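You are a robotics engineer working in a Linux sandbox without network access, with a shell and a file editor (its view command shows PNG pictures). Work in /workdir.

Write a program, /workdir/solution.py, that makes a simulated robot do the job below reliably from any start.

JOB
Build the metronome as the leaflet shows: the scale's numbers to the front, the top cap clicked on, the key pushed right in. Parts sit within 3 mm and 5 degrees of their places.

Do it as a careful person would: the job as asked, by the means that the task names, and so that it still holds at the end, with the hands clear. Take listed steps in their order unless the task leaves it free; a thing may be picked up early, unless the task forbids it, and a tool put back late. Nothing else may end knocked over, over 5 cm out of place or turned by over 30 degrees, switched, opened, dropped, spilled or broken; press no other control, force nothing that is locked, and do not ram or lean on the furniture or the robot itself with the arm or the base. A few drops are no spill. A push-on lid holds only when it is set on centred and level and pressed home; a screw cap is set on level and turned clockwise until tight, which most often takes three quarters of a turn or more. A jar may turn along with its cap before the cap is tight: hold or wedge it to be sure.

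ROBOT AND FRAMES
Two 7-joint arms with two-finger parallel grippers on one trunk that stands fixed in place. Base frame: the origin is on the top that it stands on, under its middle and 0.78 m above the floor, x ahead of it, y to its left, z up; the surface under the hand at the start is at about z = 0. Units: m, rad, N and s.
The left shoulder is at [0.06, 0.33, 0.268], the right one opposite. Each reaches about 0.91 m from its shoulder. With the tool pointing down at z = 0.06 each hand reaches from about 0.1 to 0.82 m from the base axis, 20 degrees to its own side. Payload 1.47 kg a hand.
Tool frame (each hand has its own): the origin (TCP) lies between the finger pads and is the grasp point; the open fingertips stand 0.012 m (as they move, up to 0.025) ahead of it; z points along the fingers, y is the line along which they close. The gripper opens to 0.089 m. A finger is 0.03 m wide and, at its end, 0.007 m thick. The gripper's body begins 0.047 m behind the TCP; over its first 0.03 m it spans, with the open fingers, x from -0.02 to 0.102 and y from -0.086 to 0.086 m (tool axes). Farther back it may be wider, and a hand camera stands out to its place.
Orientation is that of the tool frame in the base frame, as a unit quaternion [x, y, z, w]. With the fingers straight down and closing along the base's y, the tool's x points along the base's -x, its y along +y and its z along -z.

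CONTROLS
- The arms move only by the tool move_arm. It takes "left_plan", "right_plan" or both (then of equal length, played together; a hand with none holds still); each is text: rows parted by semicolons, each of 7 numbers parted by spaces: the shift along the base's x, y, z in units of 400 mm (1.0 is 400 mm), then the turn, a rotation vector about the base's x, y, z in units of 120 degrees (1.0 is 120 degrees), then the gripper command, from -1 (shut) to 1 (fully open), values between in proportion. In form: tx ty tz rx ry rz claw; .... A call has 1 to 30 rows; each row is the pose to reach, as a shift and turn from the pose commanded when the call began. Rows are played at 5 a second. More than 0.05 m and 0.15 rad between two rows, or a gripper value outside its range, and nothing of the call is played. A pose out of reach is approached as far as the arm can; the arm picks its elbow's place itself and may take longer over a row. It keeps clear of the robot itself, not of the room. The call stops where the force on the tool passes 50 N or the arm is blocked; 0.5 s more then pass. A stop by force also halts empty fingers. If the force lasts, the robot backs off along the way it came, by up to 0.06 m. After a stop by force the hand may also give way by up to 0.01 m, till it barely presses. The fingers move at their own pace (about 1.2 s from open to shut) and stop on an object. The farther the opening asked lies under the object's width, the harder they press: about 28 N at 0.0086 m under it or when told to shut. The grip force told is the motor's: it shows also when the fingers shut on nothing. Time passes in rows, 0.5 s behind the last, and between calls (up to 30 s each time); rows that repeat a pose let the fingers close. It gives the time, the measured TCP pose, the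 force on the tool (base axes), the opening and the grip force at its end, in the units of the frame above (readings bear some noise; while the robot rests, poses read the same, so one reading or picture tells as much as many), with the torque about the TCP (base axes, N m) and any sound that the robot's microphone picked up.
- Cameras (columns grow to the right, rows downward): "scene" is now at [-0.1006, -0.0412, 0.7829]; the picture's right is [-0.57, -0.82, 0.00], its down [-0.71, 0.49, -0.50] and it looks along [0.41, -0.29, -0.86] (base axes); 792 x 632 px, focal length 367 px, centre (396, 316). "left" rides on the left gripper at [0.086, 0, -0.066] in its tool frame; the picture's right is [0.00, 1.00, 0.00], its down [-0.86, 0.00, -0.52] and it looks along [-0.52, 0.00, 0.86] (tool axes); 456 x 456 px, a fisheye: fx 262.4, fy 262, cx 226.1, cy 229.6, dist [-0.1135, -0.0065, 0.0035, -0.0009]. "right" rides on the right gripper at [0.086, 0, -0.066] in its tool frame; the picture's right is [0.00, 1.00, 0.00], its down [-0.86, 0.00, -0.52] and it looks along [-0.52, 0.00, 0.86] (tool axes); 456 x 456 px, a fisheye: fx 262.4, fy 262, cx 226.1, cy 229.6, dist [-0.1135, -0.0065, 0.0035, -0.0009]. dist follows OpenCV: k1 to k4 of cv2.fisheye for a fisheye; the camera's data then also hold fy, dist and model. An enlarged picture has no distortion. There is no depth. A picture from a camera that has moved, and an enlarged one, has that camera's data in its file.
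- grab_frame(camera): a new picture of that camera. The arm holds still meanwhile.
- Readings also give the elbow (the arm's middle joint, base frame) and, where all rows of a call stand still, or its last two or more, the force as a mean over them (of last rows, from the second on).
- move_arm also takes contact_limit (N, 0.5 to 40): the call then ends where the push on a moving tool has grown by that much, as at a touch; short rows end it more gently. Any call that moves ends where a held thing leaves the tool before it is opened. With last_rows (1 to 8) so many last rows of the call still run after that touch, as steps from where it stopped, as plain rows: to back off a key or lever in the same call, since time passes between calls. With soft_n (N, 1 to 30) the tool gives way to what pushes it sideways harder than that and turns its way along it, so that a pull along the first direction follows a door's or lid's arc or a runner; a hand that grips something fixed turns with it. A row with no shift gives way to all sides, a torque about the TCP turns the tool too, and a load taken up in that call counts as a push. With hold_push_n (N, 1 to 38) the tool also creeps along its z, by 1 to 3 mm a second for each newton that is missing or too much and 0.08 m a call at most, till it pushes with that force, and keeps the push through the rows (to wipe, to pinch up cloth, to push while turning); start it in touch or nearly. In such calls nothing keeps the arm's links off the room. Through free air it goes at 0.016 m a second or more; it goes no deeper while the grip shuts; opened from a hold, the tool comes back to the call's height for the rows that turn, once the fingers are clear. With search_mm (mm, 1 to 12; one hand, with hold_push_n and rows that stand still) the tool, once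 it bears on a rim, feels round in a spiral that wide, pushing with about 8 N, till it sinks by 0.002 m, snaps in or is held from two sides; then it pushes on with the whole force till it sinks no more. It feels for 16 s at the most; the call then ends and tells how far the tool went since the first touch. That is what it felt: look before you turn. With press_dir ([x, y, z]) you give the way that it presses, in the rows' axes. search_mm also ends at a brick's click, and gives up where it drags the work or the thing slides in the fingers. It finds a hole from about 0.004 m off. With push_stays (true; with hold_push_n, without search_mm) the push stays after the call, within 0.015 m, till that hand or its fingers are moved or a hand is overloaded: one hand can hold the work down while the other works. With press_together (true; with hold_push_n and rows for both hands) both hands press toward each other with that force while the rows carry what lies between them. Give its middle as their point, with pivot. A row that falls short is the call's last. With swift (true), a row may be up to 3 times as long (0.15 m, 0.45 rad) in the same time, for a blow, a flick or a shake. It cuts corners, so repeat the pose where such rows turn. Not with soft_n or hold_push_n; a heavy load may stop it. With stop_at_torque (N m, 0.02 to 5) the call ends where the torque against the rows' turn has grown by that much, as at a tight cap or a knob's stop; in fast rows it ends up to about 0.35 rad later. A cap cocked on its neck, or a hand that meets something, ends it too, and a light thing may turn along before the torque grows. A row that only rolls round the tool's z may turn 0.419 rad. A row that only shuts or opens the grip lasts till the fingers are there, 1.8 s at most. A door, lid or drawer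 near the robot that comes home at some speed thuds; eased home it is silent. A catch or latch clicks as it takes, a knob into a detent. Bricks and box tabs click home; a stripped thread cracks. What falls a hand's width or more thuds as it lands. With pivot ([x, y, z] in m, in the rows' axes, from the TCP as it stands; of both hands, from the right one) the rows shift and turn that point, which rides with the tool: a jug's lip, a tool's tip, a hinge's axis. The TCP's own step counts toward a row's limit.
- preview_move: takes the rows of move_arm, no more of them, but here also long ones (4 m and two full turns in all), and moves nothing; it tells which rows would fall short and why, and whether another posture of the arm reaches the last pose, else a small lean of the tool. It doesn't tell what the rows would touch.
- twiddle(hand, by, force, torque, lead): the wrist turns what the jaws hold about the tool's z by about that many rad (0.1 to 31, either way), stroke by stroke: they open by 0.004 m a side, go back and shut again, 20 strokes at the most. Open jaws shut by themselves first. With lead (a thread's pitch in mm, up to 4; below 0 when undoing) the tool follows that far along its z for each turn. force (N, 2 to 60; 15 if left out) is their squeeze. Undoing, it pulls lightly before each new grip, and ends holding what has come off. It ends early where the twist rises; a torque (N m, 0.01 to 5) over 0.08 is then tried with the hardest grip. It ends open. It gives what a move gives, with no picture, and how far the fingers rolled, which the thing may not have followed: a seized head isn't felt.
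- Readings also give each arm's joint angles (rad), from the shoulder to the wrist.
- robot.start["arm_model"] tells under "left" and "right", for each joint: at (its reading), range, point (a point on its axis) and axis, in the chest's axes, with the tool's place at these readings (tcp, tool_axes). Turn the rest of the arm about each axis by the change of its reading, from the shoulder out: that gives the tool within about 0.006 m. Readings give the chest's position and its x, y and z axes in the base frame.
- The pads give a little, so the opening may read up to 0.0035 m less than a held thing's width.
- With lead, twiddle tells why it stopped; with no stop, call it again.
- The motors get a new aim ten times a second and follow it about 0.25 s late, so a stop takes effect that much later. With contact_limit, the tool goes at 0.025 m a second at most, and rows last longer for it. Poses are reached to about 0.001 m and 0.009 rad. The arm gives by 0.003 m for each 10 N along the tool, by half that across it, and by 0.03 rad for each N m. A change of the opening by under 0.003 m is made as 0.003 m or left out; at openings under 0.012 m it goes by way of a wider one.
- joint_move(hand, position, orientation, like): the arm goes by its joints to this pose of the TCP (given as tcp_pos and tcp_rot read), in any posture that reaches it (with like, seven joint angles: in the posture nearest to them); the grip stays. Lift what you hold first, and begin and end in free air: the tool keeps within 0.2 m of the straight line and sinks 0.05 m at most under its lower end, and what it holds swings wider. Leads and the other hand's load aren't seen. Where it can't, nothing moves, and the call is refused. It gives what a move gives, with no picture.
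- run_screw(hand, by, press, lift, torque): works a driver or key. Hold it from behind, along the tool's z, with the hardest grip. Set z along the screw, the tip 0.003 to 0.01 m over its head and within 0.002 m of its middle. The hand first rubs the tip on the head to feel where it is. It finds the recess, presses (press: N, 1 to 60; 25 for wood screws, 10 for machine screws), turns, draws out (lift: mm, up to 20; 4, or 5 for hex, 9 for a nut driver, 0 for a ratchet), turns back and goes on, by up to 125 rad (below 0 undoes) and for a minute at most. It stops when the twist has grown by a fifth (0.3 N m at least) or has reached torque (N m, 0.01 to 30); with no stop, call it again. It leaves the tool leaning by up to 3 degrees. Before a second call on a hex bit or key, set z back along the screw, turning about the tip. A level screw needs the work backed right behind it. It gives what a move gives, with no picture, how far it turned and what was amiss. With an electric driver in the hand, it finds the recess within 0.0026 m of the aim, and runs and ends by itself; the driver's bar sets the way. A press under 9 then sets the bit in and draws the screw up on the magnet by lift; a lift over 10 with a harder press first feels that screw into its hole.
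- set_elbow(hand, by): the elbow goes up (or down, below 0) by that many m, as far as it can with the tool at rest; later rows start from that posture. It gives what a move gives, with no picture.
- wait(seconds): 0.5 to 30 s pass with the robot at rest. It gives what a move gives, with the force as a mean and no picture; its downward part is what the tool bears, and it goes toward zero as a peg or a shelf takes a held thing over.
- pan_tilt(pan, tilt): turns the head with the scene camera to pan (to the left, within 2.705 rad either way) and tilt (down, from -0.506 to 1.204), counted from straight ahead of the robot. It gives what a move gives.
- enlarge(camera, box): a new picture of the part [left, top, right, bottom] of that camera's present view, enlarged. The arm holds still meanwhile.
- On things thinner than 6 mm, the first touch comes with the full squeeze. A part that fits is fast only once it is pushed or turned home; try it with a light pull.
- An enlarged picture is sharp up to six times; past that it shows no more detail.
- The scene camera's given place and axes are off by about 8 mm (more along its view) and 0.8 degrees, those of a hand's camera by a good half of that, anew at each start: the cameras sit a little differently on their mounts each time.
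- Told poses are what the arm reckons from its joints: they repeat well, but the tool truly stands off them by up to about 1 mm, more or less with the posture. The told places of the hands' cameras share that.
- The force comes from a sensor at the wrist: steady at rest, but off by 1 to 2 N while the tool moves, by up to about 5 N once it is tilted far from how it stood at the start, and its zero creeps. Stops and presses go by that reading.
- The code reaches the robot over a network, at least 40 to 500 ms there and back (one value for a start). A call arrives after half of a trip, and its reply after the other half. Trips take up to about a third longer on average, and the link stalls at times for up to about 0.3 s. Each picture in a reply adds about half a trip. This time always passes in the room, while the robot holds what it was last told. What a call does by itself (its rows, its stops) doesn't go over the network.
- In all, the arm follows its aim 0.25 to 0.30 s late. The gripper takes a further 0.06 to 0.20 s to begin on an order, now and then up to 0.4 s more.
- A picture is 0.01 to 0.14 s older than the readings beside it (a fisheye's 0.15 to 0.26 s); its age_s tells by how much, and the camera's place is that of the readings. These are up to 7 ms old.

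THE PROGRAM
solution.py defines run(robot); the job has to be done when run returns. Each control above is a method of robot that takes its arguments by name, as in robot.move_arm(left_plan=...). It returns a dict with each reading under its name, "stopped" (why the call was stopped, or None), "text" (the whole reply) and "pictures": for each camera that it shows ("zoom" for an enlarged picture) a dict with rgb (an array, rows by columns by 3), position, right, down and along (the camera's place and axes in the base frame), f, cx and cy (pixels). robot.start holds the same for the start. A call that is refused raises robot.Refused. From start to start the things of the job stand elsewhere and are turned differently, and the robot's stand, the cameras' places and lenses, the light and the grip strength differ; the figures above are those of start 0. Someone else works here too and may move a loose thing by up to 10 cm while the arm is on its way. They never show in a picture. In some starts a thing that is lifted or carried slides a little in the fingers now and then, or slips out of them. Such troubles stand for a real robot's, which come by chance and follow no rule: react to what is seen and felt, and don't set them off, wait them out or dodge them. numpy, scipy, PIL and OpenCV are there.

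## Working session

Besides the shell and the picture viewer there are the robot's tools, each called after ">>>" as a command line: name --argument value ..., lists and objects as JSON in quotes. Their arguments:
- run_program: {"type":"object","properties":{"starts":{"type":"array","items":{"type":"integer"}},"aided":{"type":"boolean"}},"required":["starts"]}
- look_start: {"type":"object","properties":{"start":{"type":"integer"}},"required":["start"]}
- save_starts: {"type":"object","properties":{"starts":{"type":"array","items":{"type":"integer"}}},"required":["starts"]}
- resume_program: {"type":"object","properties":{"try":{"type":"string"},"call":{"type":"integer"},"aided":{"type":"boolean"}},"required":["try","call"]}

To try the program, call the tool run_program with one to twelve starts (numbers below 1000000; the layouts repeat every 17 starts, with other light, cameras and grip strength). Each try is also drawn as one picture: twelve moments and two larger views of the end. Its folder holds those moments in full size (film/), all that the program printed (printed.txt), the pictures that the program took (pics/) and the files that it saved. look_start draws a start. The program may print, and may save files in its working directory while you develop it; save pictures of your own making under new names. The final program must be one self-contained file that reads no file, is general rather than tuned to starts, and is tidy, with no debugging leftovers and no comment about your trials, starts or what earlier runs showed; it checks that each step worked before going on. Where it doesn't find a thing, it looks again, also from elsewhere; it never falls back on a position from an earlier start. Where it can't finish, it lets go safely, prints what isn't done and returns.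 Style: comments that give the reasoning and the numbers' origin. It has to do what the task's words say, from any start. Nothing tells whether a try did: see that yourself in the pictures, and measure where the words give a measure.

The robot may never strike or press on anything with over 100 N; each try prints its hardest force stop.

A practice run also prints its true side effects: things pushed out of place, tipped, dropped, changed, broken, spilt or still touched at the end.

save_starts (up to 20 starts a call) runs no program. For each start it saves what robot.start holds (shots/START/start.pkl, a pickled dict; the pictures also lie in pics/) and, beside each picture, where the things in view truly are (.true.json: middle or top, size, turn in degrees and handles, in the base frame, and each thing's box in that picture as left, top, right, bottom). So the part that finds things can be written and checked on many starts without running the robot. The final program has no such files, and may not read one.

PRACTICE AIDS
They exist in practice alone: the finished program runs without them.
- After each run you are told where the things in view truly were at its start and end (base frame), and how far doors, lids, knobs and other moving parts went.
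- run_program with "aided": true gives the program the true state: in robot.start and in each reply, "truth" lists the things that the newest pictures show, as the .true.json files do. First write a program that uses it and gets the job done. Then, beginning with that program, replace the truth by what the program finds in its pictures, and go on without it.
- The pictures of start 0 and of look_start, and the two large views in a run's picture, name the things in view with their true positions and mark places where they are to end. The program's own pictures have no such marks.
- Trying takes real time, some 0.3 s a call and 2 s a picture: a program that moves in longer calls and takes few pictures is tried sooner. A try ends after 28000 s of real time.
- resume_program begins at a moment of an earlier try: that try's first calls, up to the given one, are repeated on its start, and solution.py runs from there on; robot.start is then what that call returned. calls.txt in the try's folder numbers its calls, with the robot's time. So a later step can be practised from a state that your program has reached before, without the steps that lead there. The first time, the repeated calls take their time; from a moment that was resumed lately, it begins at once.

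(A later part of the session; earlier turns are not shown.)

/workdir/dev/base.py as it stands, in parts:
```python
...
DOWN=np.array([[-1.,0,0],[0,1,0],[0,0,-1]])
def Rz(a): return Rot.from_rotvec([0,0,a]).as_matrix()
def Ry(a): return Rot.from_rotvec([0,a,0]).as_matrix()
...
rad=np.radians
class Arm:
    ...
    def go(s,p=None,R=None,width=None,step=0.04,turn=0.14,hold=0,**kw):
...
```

>>> run_program --starts '[0]' --aided true

```text
start 0: the program ran to its end; ended at 13 s after 18 calls; force stops 0; side effects: none; picture: runs/003_start0/film.png
truly, at the start (base frame, m): clockwork movement middle [0.211, -0.015, 0.028], turned 26.0 degrees; tempo scale middle [0.309, -0.175, 0.083], turned -90.0 degrees; pendulum rod middle [0.302, -0.103, 0.086], turned -90.0 degrees; sliding weight middle [0.221, -0.147, 0.016], turned 131.0 degrees; pyramid case middle [0.233, -0.477, 0.1], turned -25.0 degrees; winding key middle [0.211, -0.601, 0.022], turned -90.0 degrees; top cap middle [0.31, -0.601, 0.022], turned 94.0 degrees; battery tester middle [0.592, 0.07, 0.563], turned 7.0 degrees; mug middle [0.588, -0.119, 0.588], turned -95.0 degrees; desk calculator seven button middle [0.541, -0.261, 0.561], slid to -0.0 (shut 0.0, open 0.003); desk calculator eight button middle [0.566, -0.258, 0.561], slid to -0.0 (shut 0.0, open 0.003); desk calculator four button middle [0.544, -0.287, 0.561], slid to -0.0 (shut 0.0, open 0.003); silver bangle middle [0.28, -0.82, 0.006], turned 0.0 degrees; desk calculator middle [0.582, -0.275, 0.549], turned 7.0 degrees; bench lamp middle [0.501, 0.01, 0.228], turned -90.0 degrees; ultrasonic cleaner start button middle [0.407, -0.72, 0.048], slid to -0.0 (shut 0.0, open 0.003)
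truly, at the end (base frame, m): clockwork movement middle [0.211, -0.015, 0.028], turned 26.0 degrees; tempo scale middle [0.309, -0.175, 0.083], turned -90.0 degrees; pendulum rod middle [0.302, -0.103, 0.086], turned -90.0 degrees; sliding weight middle [0.221, -0.147, 0.016], turned 131.0 degrees; pyramid case middle [0.233, -0.477, 0.1], turned -25.0 degrees; winding key middle [0.211, -0.601, 0.022], turned -90.0 degrees; top cap middle [0.31, -0.601, 0.022], turned 94.0 degrees; battery tester middle [0.592, 0.07, 0.563], turned 7.0 degrees; mug middle [0.588, -0.119, 0.588], turned -95.0 degrees; desk calculator seven button middle [0.541, -0.261, 0.561], slid to -0.0 (shut 0.0, open 0.003); desk calculator eight button middle [0.566, -0.258, 0.561], slid to -0.0 (shut 0.0, open 0.003); ultrasonic cleaner lid middle [0.497, -0.66, 0.124], turned to -0.0 degrees (shut 0.0, open 100.0); desk calculator four button middle [0.544, -0.287, 0.561], slid to -0.0 (shut 0.0, open 0.003); desk calculator middle [0.582, -0.275, 0.549], turned 7.0 degrees; ultrasonic cleaner start button middle [0.407, -0.72, 0.048], slid to -0.0 (shut 0.0, open 0.003); bench lamp middle [0.501, 0.01, 0.228], turned -90.0 degrees
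truly, parts that move: desk calculator seven button slides from 0 (shut) to 3 (open) mm: -0 at the start, -0 to -0 on the way, -0 at the end; desk calculator eight button slides from 0 (shut) to 3 (open) mm: -0 at the start, -0 to -0 on the way, -0 at the end; desk calculator four button slides from 0 (shut) to 3 (open) mm: -0 at the start, -0 to -0 on the way, -0 at the end; ultrasonic cleaner start button slides from 0 (shut) to 3 (open) mm: -0 at the start, -0 to -0 on the way, -0 at the end; ultrasonic cleaner lid turns from 0 (shut) to 100 (open) degrees: -0 at the start, -0 to -0 on the way, -0 at the end
t_top_z': [0.008, 0.048]}, {'name': 'tempo scale', 'centre': [0.309, -0.175, 0.083], 'size': [0.018, 0.004, 0.15], 'yaw': -90.0, 'tilt': 2, 'foot_top_z': [0.008, 0.158]}, {'name': 'pendulum rod', 'centre': [0.302, -0.103, 0.086], 'size': [0.01, 0.01, 0.155], 'yaw': -90.0, 'tilt': 2, 'foot_top_z': [0.008, 0.163]}, {'name': 'sliding weight', 'centre': [0.221, -0.147, 0.016], 'size': [0.021, 0.021, 0.016], 'yaw': 131.0, 'tilt': 0, 'foot_top_z': [0.008, 0.024]}, {'name': 'pyramid case', 'centre': [0.233, -0.477, 0.1], 'size': [0.108, 0.108, 0.184], 'yaw': -25.0, 'tilt': 0, 'foot_top_z': [0.008, 0.192]}, {'name': 'winding key', 'centre': [0.211, -0.601, 0.022], 'size': [0.072, 0.005, 0.024], 'yaw': -90.0, 'tilt': 0, 'foot_top_z': [0.01, 0.034]}, {'name': 'top cap', 'centre': [0.31, -0.601, 0.022], 'size': [0.052, 0.053, 0.027], 'yaw': 94.0, 'tilt': 0, 'foot_top_z': [0.008, 0.035]}, {'name': 'battery tester', 'centre': [0.592, 0.07, 0.563], 'size': [0.09, 0.09, 0.028], 'yaw': 7.0, 'tilt': 0, 'foot_top_z': [0.549, 0.578]}, {'name': 'mug', 'centre': [0.588, -0.119, 0.588], 'size': [0.117, 0.078, 0.095], 'yaw': -95.0, 'tilt': 0, 'foot_top_z': [0.54, 0.635], 'handles': [[0.584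, -0.17, 0.594]]}, {'name': 'desk calculator seven button', 'centre': [0.541, -0.261, 0.561], 'handles': [[0.541, -0.261, 0.564]], 'moves': 'slides', 'axis': [0.0, 0.0, -1.0], 'now': -0.0, 'shut_open': [0.0, 0.003]}, {'name': 'desk calculator eight button', 'centre': [0.566, -0.258, 0.561], 'handles': [[0.566, -0.258, 0.564]], 'moves': 'slides', 'axis': [0.0, 0.0, -1.0], 'now': -0.0, 'shut_open': [0.0, 0.003]}, {'name': 'ultrasonic cleaner lid', 'centre': [0.497, -0.66, 0.124], 'handles': [[0.417, -0.66, 0.125]], 'moves': 'turns', 'axis': [0.0, 1.0, 0.0], 'pivot': [0.573, -0.66, 0.124], 'now': -0.0, 'shut_open': [0.0, 100.0]}, {'name': 'desk calculator four button', 'centre': [0.544, -0.287, 0.561], 'handles': [[0.544, -0.287, 0.564]], 'moves': 'slides', 'axis': [0.0, 0.0, -1.0], 'now': -0.0, 'shut_open': [0.0, 0.003]}, {'name': 'desk calculator', 'centre': [0.582, -0.275, 0.549], 'size': [0.115, 0.16, 0.018], 'yaw': 7.0, 'tilt': 0, 'foot_top_z': [0.54, 0.558]}, {'name': 'ultrasonic cleaner start button', 'centre': [0.407, -0.72, 0.048], 'handles': [[0.407, -0.72, 0.051]], 'moves': 'slides', 'axis': [0.0, 0.0, -1.0], 'now': -0.0, 'shut_open': [0.0, 0.003]}, {'name': 'bench lamp', 'centre': [0.501, 0.01, 0.228], 'size': [0.17, 0.374, 0.456], 'yaw': -90.0, 'tilt': 0, 'foot_top_z': [0.0, 0.456]}]
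```

```bash
cd /workdir/runs/003_start0; ls . pics film; cat calls.txt | cut -c1-200; head -c 6000 printed.txt
```

```text
.:
calls.txt
film
film.png
pics
printed.txt
solution.py

film:
00_0s.png
01_0s.png
02_5s.png
03_5s.png
04_5s.png
05_5s.png
06_12s.png
07_12s.png
08_12s.png
09_12s.png
10_13s.png
11_13s.png

pics:
000_left.json
000_left.png
000_right.json
000_right.png
000_scene.json
000_scene.png
001_zoom.json
001_zoom.png
002_zoom.json
002_zoom.png
006_right.json
006_right.png
007_zoom.json
007_zoom.png
008_zoom.json
008_zoom.png
009_zoom.json
009_zoom.png
010_zoom.json
010_zoom.png
012_right.json
012_right.png
013_zoom.json
013_zoom.png
015_right.json
015_right.png
016_zoom.json
016_zoom.png
019_right.json
019_right.png
020_zoom.json
020_zoom.png
1 0.1 s enlarge
2 0.2 s enlarge
3 2.7 s move_arm
4 5.2 s move_arm
5 5.2 s grab_frame
6 5.3 s enlarge
7 5.4 s enlarge
8 5.5 s enlarge
9 5.6 s enlarge
10 8.2 s move_arm
11 8.3 s grab_frame
12 8.4 s enlarge
13 10.0 s move_arm
14 10.1 s grab_frame
15 10.2 s enlarge
16 12.4 s move_arm
17 12.4 s grab_frame
18 12.5 s enlarge
3.01 times; it has an f, cx and cy of its own
{'position': array([-0.1006, -0.0412,  0.7829]), 'right': array([-0.5696, -0.822 ,  0.    ]), 'down': array([-0.7098,  0.4918, -0.5043]), 'along': array([ 0.4145, -0.2873, -0.8635]), 'f': 1105.4, 'cx': 564.5, 'cy': 589.9, 'age_s': 0.037, 'rgb': (632, 792, 3)}
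t: 2.7
left_tcp_pos: [0.3916, -0.0055, 0.4388]
left_tcp_rot: [0.0, 1.0, 0.0, 0.0]
left_force: [-0.1, -0.1, -0.2]
left_wrist_torque: [0.01, -0.01, 0.0]
left_opening: 0.0889
left_grip_force: 0.2
left_joint angles: [0.756, 0.054, 0.038, 1.367, -0.003, 1.721, -2.347]
left_elbow: [0.108, 0.282, 0.5579]
right_tcp_pos: [0.1995, -0.6006, 0.3297]
right_tcp_rot: [0.0, 1.0, 0.0, -0.002]
right_force: [0.2, -0.7, -0.3]
right_wrist_torque: [0.09, 0.04, 0.0]
right_opening: 0.0889
right_grip_force: 0.0
right_joint angles: [-1.356, -0.607, 0.19, 2.281, 0.106, 1.461, 1.929]
right_elbow: [0.043, -0.206, 0.538]
right joints allow a turn about the tool's z of: [2.094, -6.283]
chest position: [0.0001, -0.0001, 0.2681]
chest axes: [[1.0, 0.0, 0.0], [0.0, 1.0, 0.0], [0.0, 0.0, 1.0]]
head pan, tilt: [-0.606, 1.042]
dict_keys(['stopped', 'text', 't', 'left_tcp_pos', 'left_tcp_rot', 'left_force', 'left_wrist_torque', 'left_opening', 'left_grip_force', 'left_joint angles', 'left_elbow', 'right_tcp_pos', 'right_tcp_rot', 'right_force', 'right_wrist_torque', 'right_opening', 'right_grip_force', 'right_joint angles', 'right_elbow', "right joints allow a turn about the tool's z of", 'chest position', 'chest axes', 'head pan, tilt', 'truth', 'pictures']) dict_keys([])
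{'tcp_pos': [0.2996, -0.3104, 0.33], 'tcp_rot': [0.003, 0.985, -0.001, 0.173], 'force': [0.9, -0.3, -0.3], 'wrist_torque': [0.04, 0.1, 0.02], 'opening': 0.0889, 'grip_force': 0.1, 'joint angles': [-0.89, -1.388, 0.41, 2.602, 0.635, 1.604, 2.51], 'elbow': [-0.0999, -0.0999, 0.3689]}
taken
{'position': array([ 0.1958, -0.3088,  0.3623]), 'right': array([ 4.6e-03,  1.0e+00, -3.0e-04]), 'down': array([ 0.6283, -0.0027,  0.778 ]), 'along': array([ 0.778 , -0.0038, -0.6283]), 'f': 106.3, 'cx': 227.8, 'cy': 227.8, 'age_s': 0.175, 'rgb': (456, 456, 3)}
[{'name': 'clockwork movement', 'centre': [0.211, -0.015, 0.028], 'size': [0.048, 0.052, 0.04], 'yaw': 26.0, 'tilt': 0, 'foot_top_z': [0.008, 0.048]}, {'name': 'tempo scale', 'centre': [0.309, -0.175, 0.083], 'size': [0.018, 0.004, 0.15], 'yaw': -90.0, 'tilt': 2, 'foot_top_z': [0.008, 0.158]}, {'name': 'pendulum rod', 'centre': [0.302, -0.103, 0.086], 'size': [0.01, 0.01, 0.155], 'yaw': -90.0, 'tilt': 2, 'foot_top_z': [0.008, 0.163]}, {'name': 'sliding weight', 'centre': [0.221, -0.147, 0.016], 'size': [0.021, 0.021, 0.016], 'yaw': 131.0, 'tilt': 0, 'foot_top_z': [0.008, 0.024]}, {'name': 'pyramid case', 'centre': [0.233, -0.477, 0.1], 'size': [0.108, 0.108, 0.184], 'yaw': -25.0, 'tilt': 0, 'foot_top_z': [0.008, 0.192]}, {'name': 'top cap', 'centre': [0.31, -0.601, 0.022], 'size': [0.052, 0.053, 0.027], 'yaw': 94.0, 'tilt': 0, 'foot_top_z': [0.008, 0.035]}, {'name': 'battery tester', 'centre': [0.592, 0.07, 0.563], 'size': [0.09, 0.09, 0.028], 'yaw': 7.0, 'tilt': 0, 'foot_top_z': [0.549, 0.578]}, {'name': 'leaflet', 'centre': [0.45, -0.31, 0.154], 'size': [0.42, 0.193, 0.307], 'yaw': -90.0, 'tilt': 0, 'foot_top_z': [0.0, 0.307]}, {'name': 'mug', 'centre': [0.588, -0.119, 0.588], 'size': [0.117, 0.078, 0.095], 'yaw': -95.0, 'tilt':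 0, 'foot_top_z': [0.54, 0.635], 'handles': [[0.584, -0.17, 0.594]]}, {'name': 'metronome plinth', 'centre': [0.259, -0.31, 0.023], 'size': [0.12, 0.12, 0.03], 'yaw': -90.0, 'tilt': 0, 'foot_top_z': [0.008, 0.038]}, {'name': 'desk calculator seven button', 'centre': [0.541, -0.261, 0.561], 'handles': [[0.541, -0.261, 0.564]], 'moves': 'slides', 'axis': [0.0, 0.0, -1.0], 'now': -0.0, 'shut_open': [0.0, 0.003]}, {'name': 'project board', 'centre': [0.259, -0.31, 0.019], 'size': [0.7, 0.175, 0.038], 'yaw': -90.0, 'tilt': 0, 'foot_top_z': [0.0, 0.038]}, {'name': 'desk calculator eight button', 'centre': [0.566, -0.258, 0.561], 'handles': [[0.566, -0.258, 0.564]], 'moves': 'slides', 'axis': [0.0, 0.0, -1.0], 'now': -0.0, 'shut_open': [0.0, 0.003]}, {'name': 'desk calculator four button', 'centre': [0.544, -0.287, 0.561], 'handles': [[0.544, -0.287, 0.564]], 'moves': 'slides', 'axis': [0.0, 0.0, -1.0], 'now': -0.0, 'shut_open': [0.0, 0.003]}, {'name': 'desk calculator', 'centre': [0.582, -0.275, 0.549], 'size': [0.115, 0.16, 0.018], 'yaw': 7.0, 'tilt': 0, 'foot_top_z': [0.54, 0.558]}, {'name': 'bench lamp', 'centre': [0.501, 0.01, 0.228], 'size': [0.17, 0.374, 0.456], 'yaw': -90.0, 'tilt': 0, 'foot_top_z': [0.0, 0.456]}]
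{'tcp_pos': [0.2305, -0.1005, 0.3005], 'tcp_rot': [0.0, 0.988, -0.001, -0.151], 'force': [-0.1, -0.3, -0.4], 'wrist_torque': [0.04, -0.01, 0.0], 'opening': 0.0889, 'grip_force': 0.0, 'joint angles': [-0.881, -1.239, 0.857, 2.155, 0.805, 2.211, 2.965], 'elbow': [-0.078, -0.0999, 0.3961]}
{'tcp_pos': [0.2303, -0.3005, 0.2999], 'tcp_rot': [0.0, 0.988, 0.002, -0.151], 'force': [-0.1, -0.4, -0.1], 'wrist_torque': [0.05, 0.0, -0.01], 'opening': 0.0889, 'grip_force': 0.0, 'joint angles': [-1.004, -1.129, 0.625, 2.416, 0.384, 1.988, 2.489], 'elbow': [-0.047, -0.1049, 0.432]}
{'tcp_pos': [0.2298, -0.5505, 0.3], 'tcp_rot': [-0.001, 0.988, 0.001, -0.151], 'force': [-0.3, 0.1, -0.2], 'wrist_torque': [-0.02, -0.04, 0.01], 'opening': 0.0889, 'grip_force': 0.1, 'joint angles': [-1.3, -0.574, 0.435, 2.299, -0.014, 1.555, 2.192], 'elbow': [0.0489, -0.209, 0.54]}
[{'name': 'clockwork movement', 'centre': [0.211, -0.015, 0.028], 'size': [0.048, 0.052, 0.04], 'yaw': 26.0, 'tilt': 0, 'foot_top_z': [0.008, 0.048]}, {'name': 'tempo scale', 'centre': [0.309, -0.175, 0.083], 'size': [0.018, 0.004, 0.15], 'yaw': -90.0, 'tilt': 2, 'foot_top_z': [0.008, 0.158]}, {'name': 'pendulum rod', 'centre': [0.302, -0.103, 0.086], 'size': [0.01, 0.01, 0.155], 'yaw': -90.0, 'tilt': 2, 'foot_top_z': [0.008, 0.163]}, {'name': 'sliding weight', 'centre': [0.221, -0.147, 0.016], 'size': [0.021, 0.021, 0.016], 'yaw': 131.0,
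```

View /workdir/runs/003_start0/film.png

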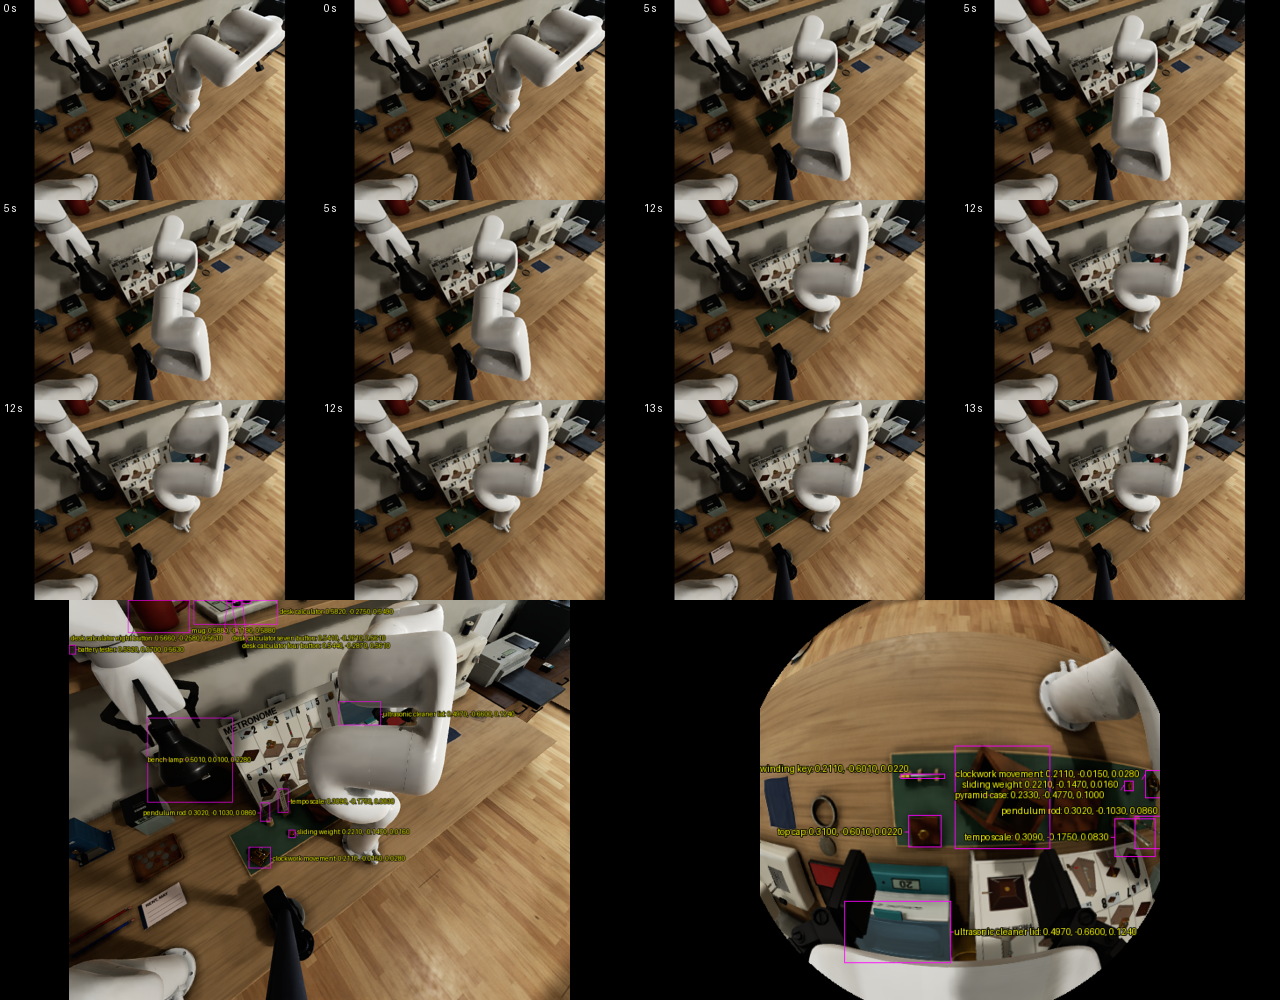

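```bash
cd /workdir; cat > dev/mont.py <<'E'
import sys,cv2,numpy as np
# usage: mont.py out cols [rot] [g=gamma] [s=scale] files
a=sys.argv[1:]; out=a.pop(0); cols=int(a.pop(0)); rot=False; g=1; sc=1
while a[0]=='rot' or a[0][:2] in('g=','s='):
    x=a.pop(0)
    if x=='rot': rot=True
    elif x[0]=='g': g=float(x[2:])
    else: sc=float(x[2:])
ims=[]
for f in a:
    im=cv2.imread(f)
    if rot: im=im[::-1,::-1].copy()
    im=(255*(im/255.)**g).astype(np.uint8)
    if sc!=1: im=cv2.resize(im,None,fx=sc,fy=sc,interpolation=cv2.INTER_CUBIC if sc>1 else cv2.INTER_AREA)
    cv2.putText(im,f.split('/')[-1][:-4],(4,14),0,0.45,(0,255,255),1)
    ims.append(im)
h=max(i.shape[0] for i in ims); w=max(i.shape[1] for i in ims)
rows=(len(ims)+cols-1)//cols
M=np.zeros((rows*h,cols*w,3),np.uint8)
for k,i in enumerate(ims): M[k//cols*h:k//cols*h+i.shape[0],k%cols*w:k%cols*w+i.shape[1]]=i
cv2.imwrite(out,M)
E
cd runs/003_start0/pics; python3 /workdir/dev/mont.py /tmp/m.png 3 rot g=0.7 006_right.png 008_zoom.png 009_zoom.png 013_zoom.png 016_zoom.png 020_zoom.png
```

```text
(no output)
```

View /tmp/m.png

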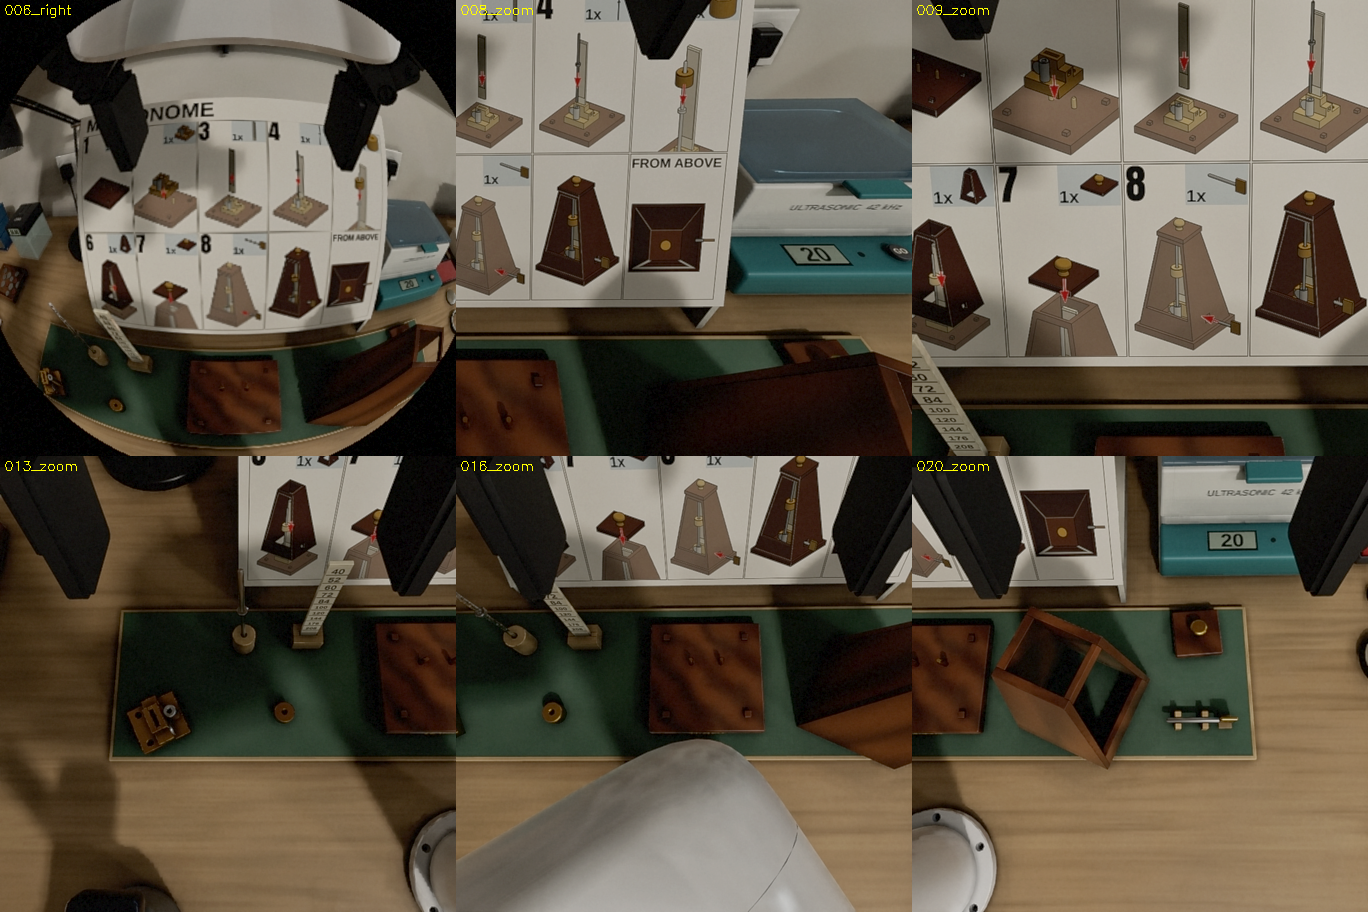

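View /workdir/runs/003_start0/pics/001_zoom.png

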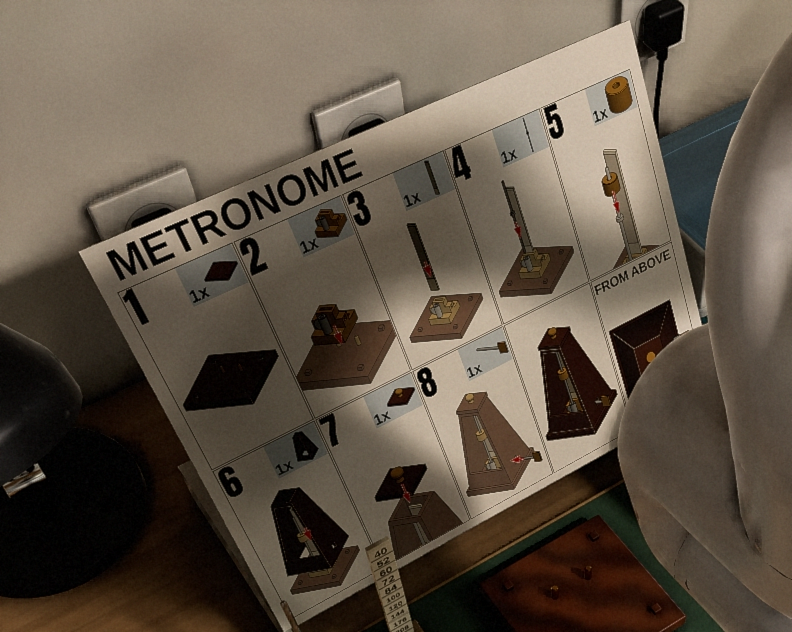

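```bash
cd /workdir; cat >> dev/base.py <<'E'
CAMP=np.array([0.086,0,-0.066]); _a=rad(31.1)
CAMR=np.array([[0,1,0],[-np.cos(_a),0,-np.sin(_a)],[-np.sin(_a),0,np.cos(_a)]]).T
def tool(psi,lean=0): 
    # psi: direction of tool x (camera side); lean>0 tips the fingers toward the camera side
    return Rz(rad(psi)+np.pi)@DOWN@Ry(rad(lean))
def zoom(a,P,half):
    c=a.cp+a.cR@CAMP; v=(a.cR@CAMR).T@(np.array(P)-c)
    th=np.arctan2(np.hypot(v[0],v[1]),v[2]); k=[-0.1135,-0.0065,0.0035,-0.0009]
    r=th*(1+k[0]*th**2+k[1]*th**4+k[2]*th**6+k[3]*th**8)/max(np.hypot(v[0],v[1]),1e-9)
    u,w=226.1+262.4*r*v[0],229.6+262*r*v[1]
    h=max(30,262*half/np.linalg.norm(v))
    try: return a.r.enlarge(camera=a.h,box=[int(round(x)) for x in(u-h,w-h,u+h,w+h)])
    except a.r.Refused as e: print('refused',e)
def wide(a): return a.r.enlarge(camera=a.h,box=[106,90,346,330])
def truth(d,name):
    for t in d.get('truth',[]):
        if t['name']==name: return t
E
cat > dev/e2.py <<'E'
def run(robot):
    a=Arm(robot,'right')
    o=a.go([0.2,-0.6,0.33])
    o=a.go([0.3,-0.31,0.33],Ry(-0.35)@DOWN)
    for u,v in [(155,190),(225,185),(298,185),(358,195),(118,280),(172,295),(232,290),(295,285),(350,280)]:
        u=455-u;v=455-v
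        robot.enlarge(camera='right',box=[u-42,v-42,u+42,v+42])
    def series(P,z,psis,half,extra=[]):
        for psi in psis:
            o=a.go([P[0],P[1],z],tool(psi)); print(psi,o['right_joint angles'],o['right_elbow'])
            wide(a); zoom(a,P,half)
            for Q,h in extra: zoom(a,Q,h)
    a.go([0.211,-0.1,0.26],tool(-90))
    a.go([0.211,-0.015,0.2],tool(-90))
    series([0.211,-0.015,0.028],0.13,[-154,-109,-64,-19,26,71,116],0.038)
    a.go([0.211,-0.015,0.2],tool(90))
    a.go([0.259,-0.31,0.2],tool(90))
    series([0.259,-0.31,0.02],0.18,[90,0,-90,-150],0.08,[([0.275,-0.31,0.025],0.03)])
    a.go([0.259,-0.31,0.3],tool(-150))
    series([0.233,-0.477,0.12],0.3,[-160,-115,-25,65],0.09)
    a.go([0.26,-0.63,0.3],tool(65))
    series([0.26,-0.63,0.02],0.17,[60,0,-90,-170],0.08,[([0.211,-0.601,0.022],0.042),([0.31,-0.601,0.022],0.04)])
E
cat dev/base.py dev/e2.py > solution.py
```

```text
(no output)
```

>>> run_program --starts '[0]'

```text
start 0: the program ran to its end; ended at 64 s after 86 calls; force stops 0; side effects: none; picture: runs/004_start0/film.png
truly, at the start (base frame, m): clockwork movement middle [0.211, -0.015, 0.028], turned 26.0 degrees; tempo scale middle [0.309, -0.175, 0.083], turned -90.0 degrees; pendulum rod middle [0.302, -0.103, 0.086], turned -90.0 degrees; sliding weight middle [0.221, -0.147, 0.016], turned 131.0 degrees; pyramid case middle [0.233, -0.477, 0.1], turned -25.0 degrees; winding key middle [0.211, -0.601, 0.022], turned -90.0 degrees; top cap middle [0.31, -0.601, 0.022], turned 94.0 degrees; battery tester middle [0.592, 0.07, 0.563], turned 7.0 degrees; mug middle [0.588, -0.119, 0.588], turned -95.0 degrees; desk calculator seven button middle [0.541, -0.261, 0.561], slid to -0.0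 (shut 0.0, open 0.003); desk calculator eight button middle [0.566, -0.258, 0.561], slid to -0.0 (shut 0.0, open 0.003); desk calculator four button middle [0.544, -0.287, 0.561], slid to -0.0 (shut 0.0, open 0.003); silver bangle middle [0.28, -0.82, 0.006], turned 0.0 degrees; desk calculator middle [0.582, -0.275, 0.549], turned 7.0 degrees; bench lamp middle [0.501, 0.01, 0.228], turned -90.0 degrees; ultrasonic cleaner start button middle [0.407, -0.72, 0.048], slid to -0.0 (shut 0.0, open 0.003)
truly, at the end (base frame, m): clockwork movement middle [0.211, -0.015, 0.028], turned 26.0 degrees; tempo scale middle [0.309, -0.175, 0.083], turned -90.0 degrees; pendulum rod middle [0.302, -0.103, 0.086], turned -90.0 degrees; sliding weight middle [0.221, -0.147, 0.016], turned 131.0 degrees; pyramid case middle [0.233, -0.477, 0.1], turned -25.0 degrees; winding key middle [0.211, -0.601, 0.022], turned -90.0 degrees; top cap middle [0.31, -0.601, 0.022], turned 94.0 degrees; ultrasonic cleaner start button middle [0.407, -0.72, 0.048], slid to -0.0 (shut 0.0, open 0.003); ultrasonic cleaner lid middle [0.497, -0.66, 0.124], turned to -0.0 degrees (shut 0.0, open 100.0); battery tester middle [0.592, 0.07, 0.563], turned 7.0 degrees; silver bangle middle [0.28, -0.82, 0.006], turned 0.0 degrees; ultrasonic cleaner middle [0.478, -0.66, 0.06], turned -90.0 degrees; mug middle [0.588, -0.119, 0.588], turned -95.0 degrees; running medal middle [0.36, -0.83, 0.003], turned 0.0 degrees; desk calculator seven button middle [0.541, -0.261, 0.561], slid to -0.0 (shut 0.0, open 0.003); desk calculator eight button middle [0.566, -0.258, 0.561], slid to -0.0 (shut 0.0, open 0.003)
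truly, parts that move: desk calculator seven button slides from 0 (shut) to 3 (open) mm: -0 at the start, -0 to -0 on the way, -0 at the end; desk calculator eight button slides from 0 (shut) to 3 (open) mm: -0 at the start, -0 to -0 on the way, -0 at the end; desk calculator four button slides from 0 (shut) to 3 (open) mm: -0 at the start, -0 to -0 on the way, -0 at the end; ultrasonic cleaner start button slides from 0 (shut) to 3 (open) mm: -0 at the start, -0 to -0 on the way, -0 at the end; ultrasonic cleaner lid turns from 0 (shut) to 100 (open) degrees: -0 at the start, -0 to -0 on the way, -0 at the end
-154 [-0.408, -1.389, 1.258, 2.492, 1.213, 1.611, 2.899] [-0.1819, -0.1709, 0.337]
-109 [-0.37, -1.292, 1.269, 2.499, 1.161, 1.52, 2.14] [-0.18, -0.1828, 0.3641]
-64 [-0.332, -1.168, 1.278, 2.508, 1.101, 1.414, 1.391] [-0.1728, -0.1971, 0.3972]
-19 [-0.286, -1.038, 1.276, 2.52, 1.025, 1.304, 0.661] [-0.1607, -0.213, 0.43]
26 [-0.223, -0.894, 1.258, 2.536, 0.93, 1.183, -0.051] [-0.1419, -0.2332, 0.464]
71 [-0.134, -0.723, 1.213, 2.555, 0.794, 1.052, -0.731] [-0.1121, -0.2569, 0.4998]
116 [-0.023, -0.574, 1.127, 2.573, 0.648, 0.951, -1.405] [-0.0791, -0.279, 0.5259]
90 [-0.155, -1.059, 0.234, 2.925, 0.213, 1.271, -1.674] [-0.166, -0.2819, 0.456]
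0 [-0.552, -1.204, 0.562, 2.897, 0.525, 1.412, -0.422] [-0.1449, -0.171, 0.4142]
-90 [-0.871, -1.421, 0.749, 2.857, 0.738, 1.628, 0.895] [-0.0961, -0.0899, 0.3501]
-150 [-0.866, -1.419, 0.745, 2.861, 0.737, 1.625, 1.939] [-0.0968, -0.0909, 0.351]
-160 [-1.155, -0.948, 0.279, 2.527, 0.227, 1.543, 1.794] [-0.011, -0.133, 0.4802]
-115 [-0.902, -0.902, 0.124, 2.532, 0.099, 1.513, 1.173] [-0.058, -0.1708, 0.49]
-25 [-0.428, -0.909, -0.169, 2.529, -0.138, 1.52, -0.087] [-0.1251, -0.2549, 0.4887]
65 [0.063, -1.038, -0.452, 2.508, -0.382, 1.623, -1.335] [-0.167, -0.3669, 0.4581]
60 [0.188, -0.648, -1.077, 2.482, -0.641, 1.096, -1.511] [-0.085, -0.4049, 0.5169]
0 [-0.026, -0.478, -0.904, 2.501, -0.449, 0.998, -0.618] [-0.0469, -0.3679, 0.543]
-90 [-0.325, -0.363, -0.632, 2.512, -0.264, 0.942, 0.805] [-0.011, -0.3389, 0.557]
-170 [-0.569, -0.321, -0.4, 2.52, -0.155, 0.923, 2.112] [0.0101, -0.3221, 0.5609]
```

```bash
cd /workdir/runs/004_start0/pics; Z=($(ls *zoom.png)); echo ${Z[@]} | sed 's/_zoom.png//g'; python3 /workdir/dev/mont.py /tmp/m.png 3 rot g=0.8 ${Z[@]:0:9};  python3 /workdir/dev/mont.py /tmp/m2.png 4 rot g=0.55 ${Z[10]} ${Z[12]} ${Z[14]} ${Z[16]} ${Z[18]} ${Z[20]} ${Z[22]} ${Z[21]}
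```

```text
003 005 006 007 008 009 010 011 012 017 018 020 021 024 025 027 028 030 031 034 035 037 038 043 044 045 047 048 049 052 053 054 056 057 058 062 063 065 066 069 070 072 073 077 078 079 080 082 083 084 085 088 089 090 091 093 094 095 096
```

View /tmp/m.png

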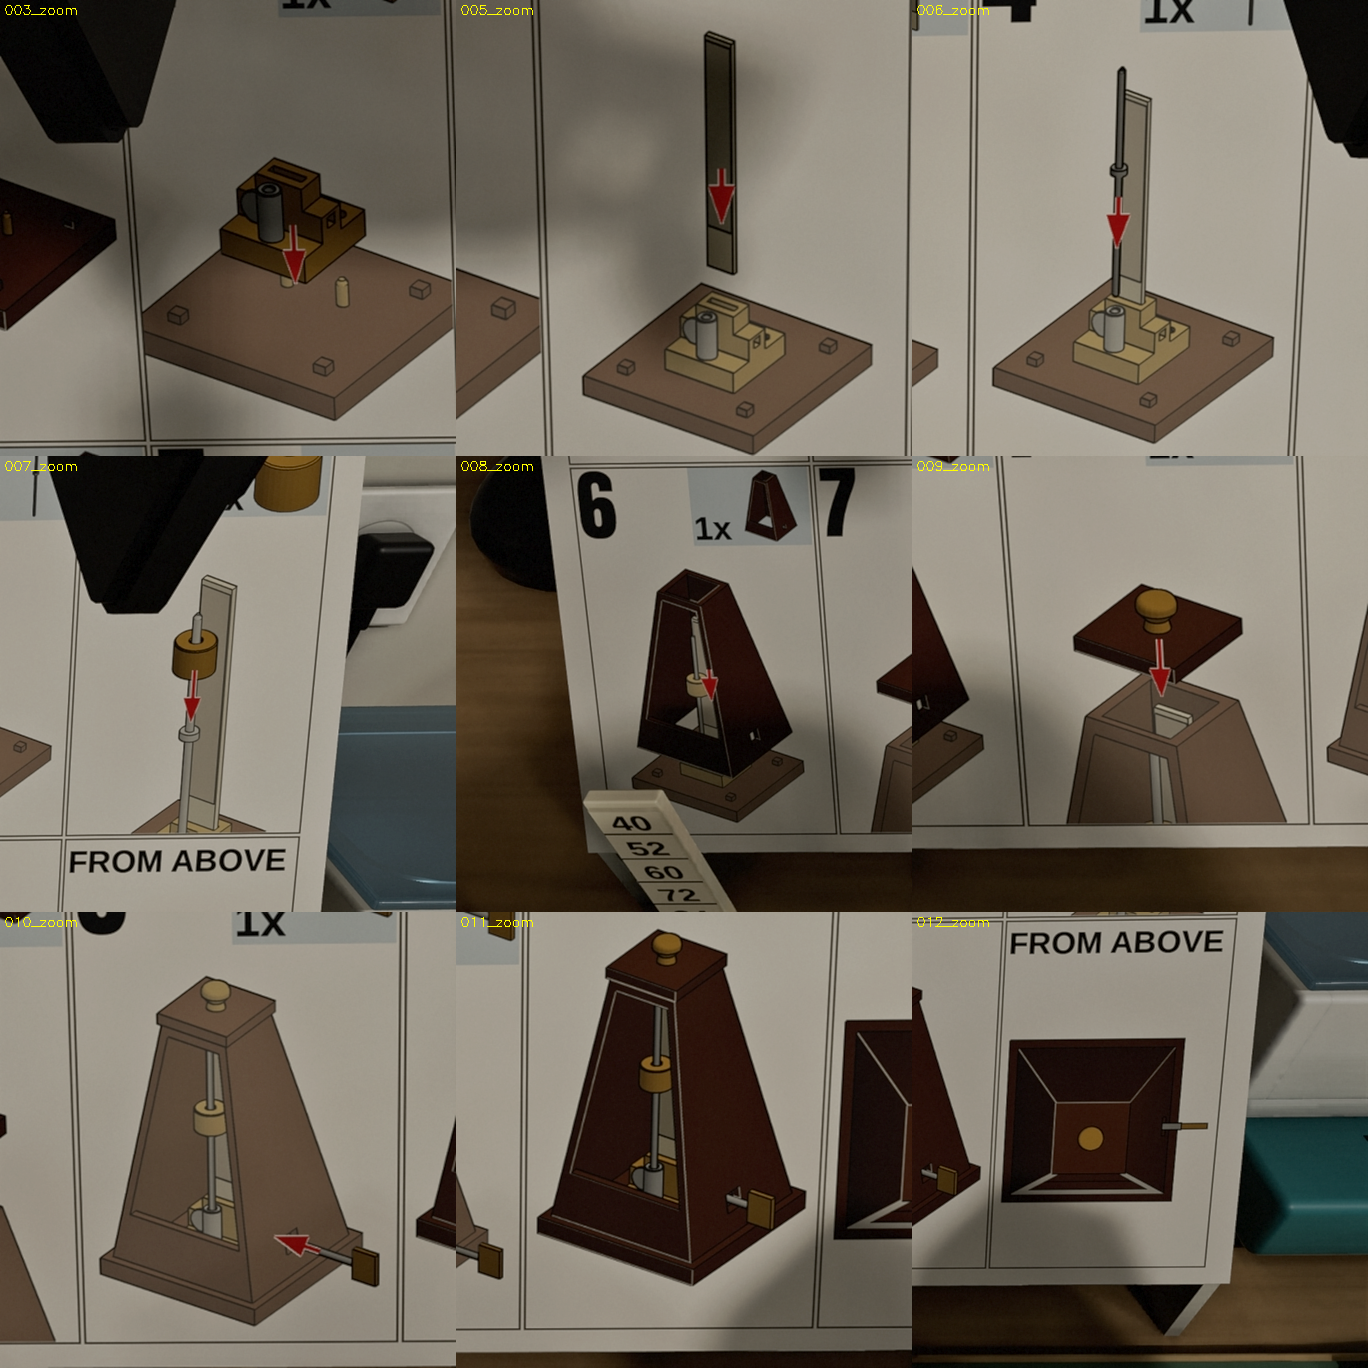

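View /tmp/m2.png

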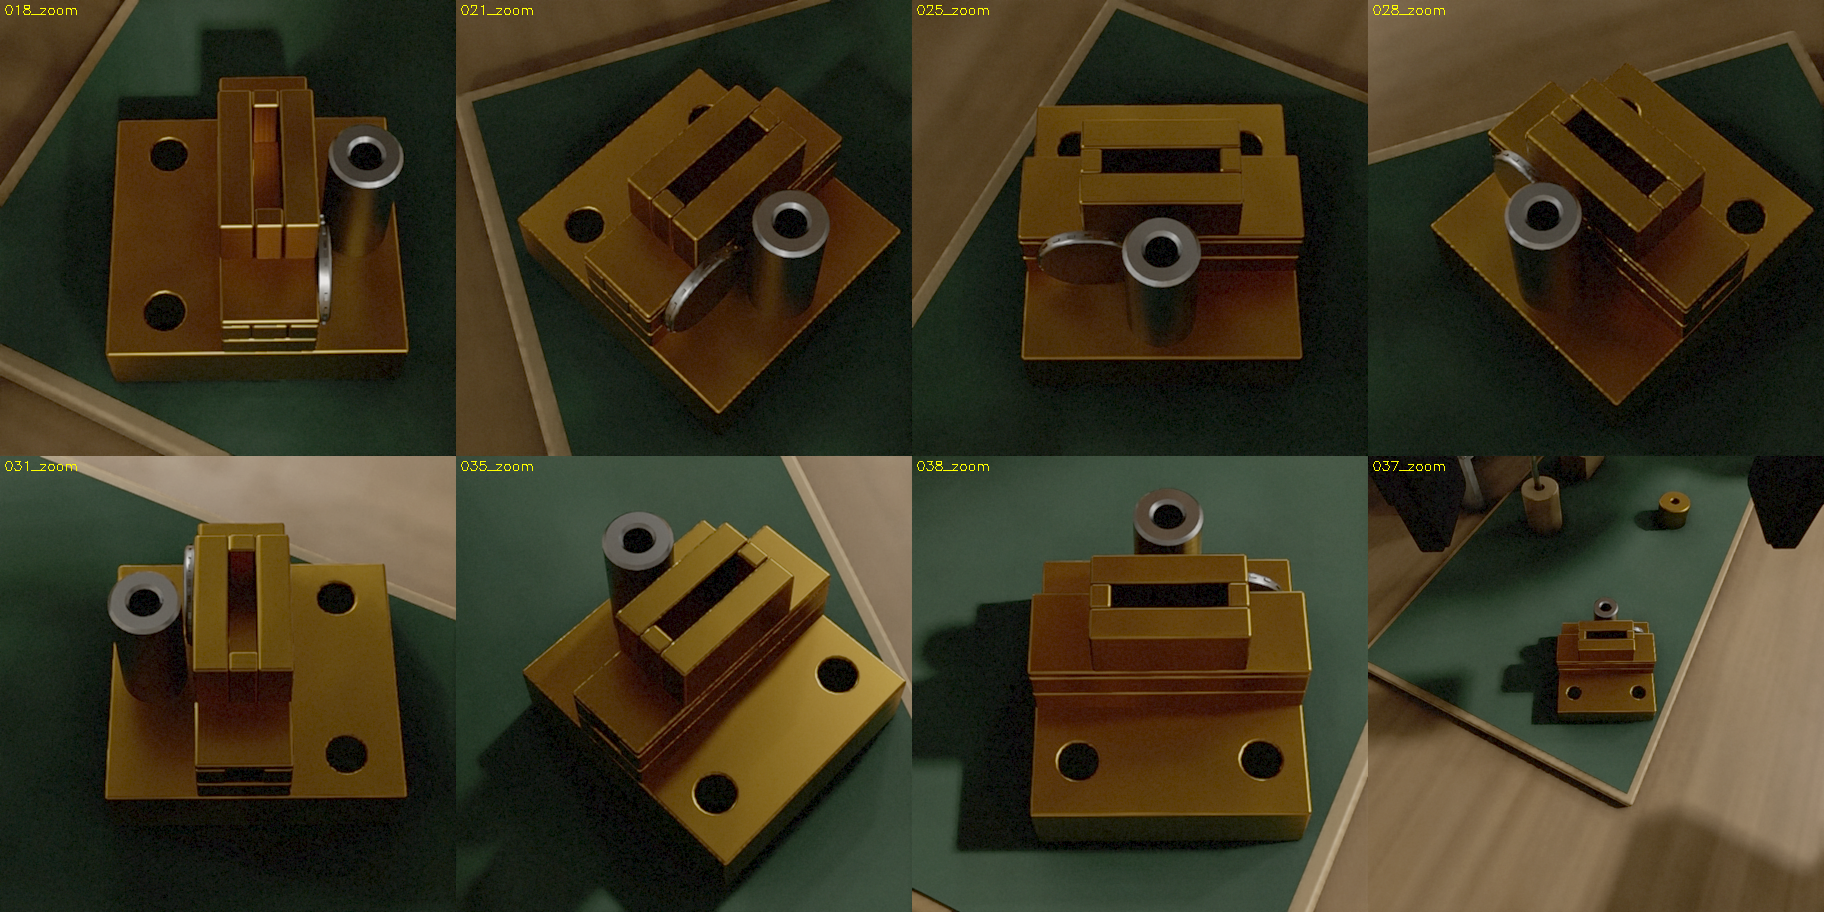

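```bash
cd /workdir/runs/004_start0/pics; m(){ o=$1; c=$2; shift; shift; python3 /workdir/dev/mont.py $o $c rot g=0.55 $(for i in $@; do echo ${i}_zoom.png; done); }; m /tmp/m.png 4 044 053 049 054 063 066 070 073;  m /tmp/m2.png 4 079 084 090 095 080 085 091 094
```

```text
(no output)
```

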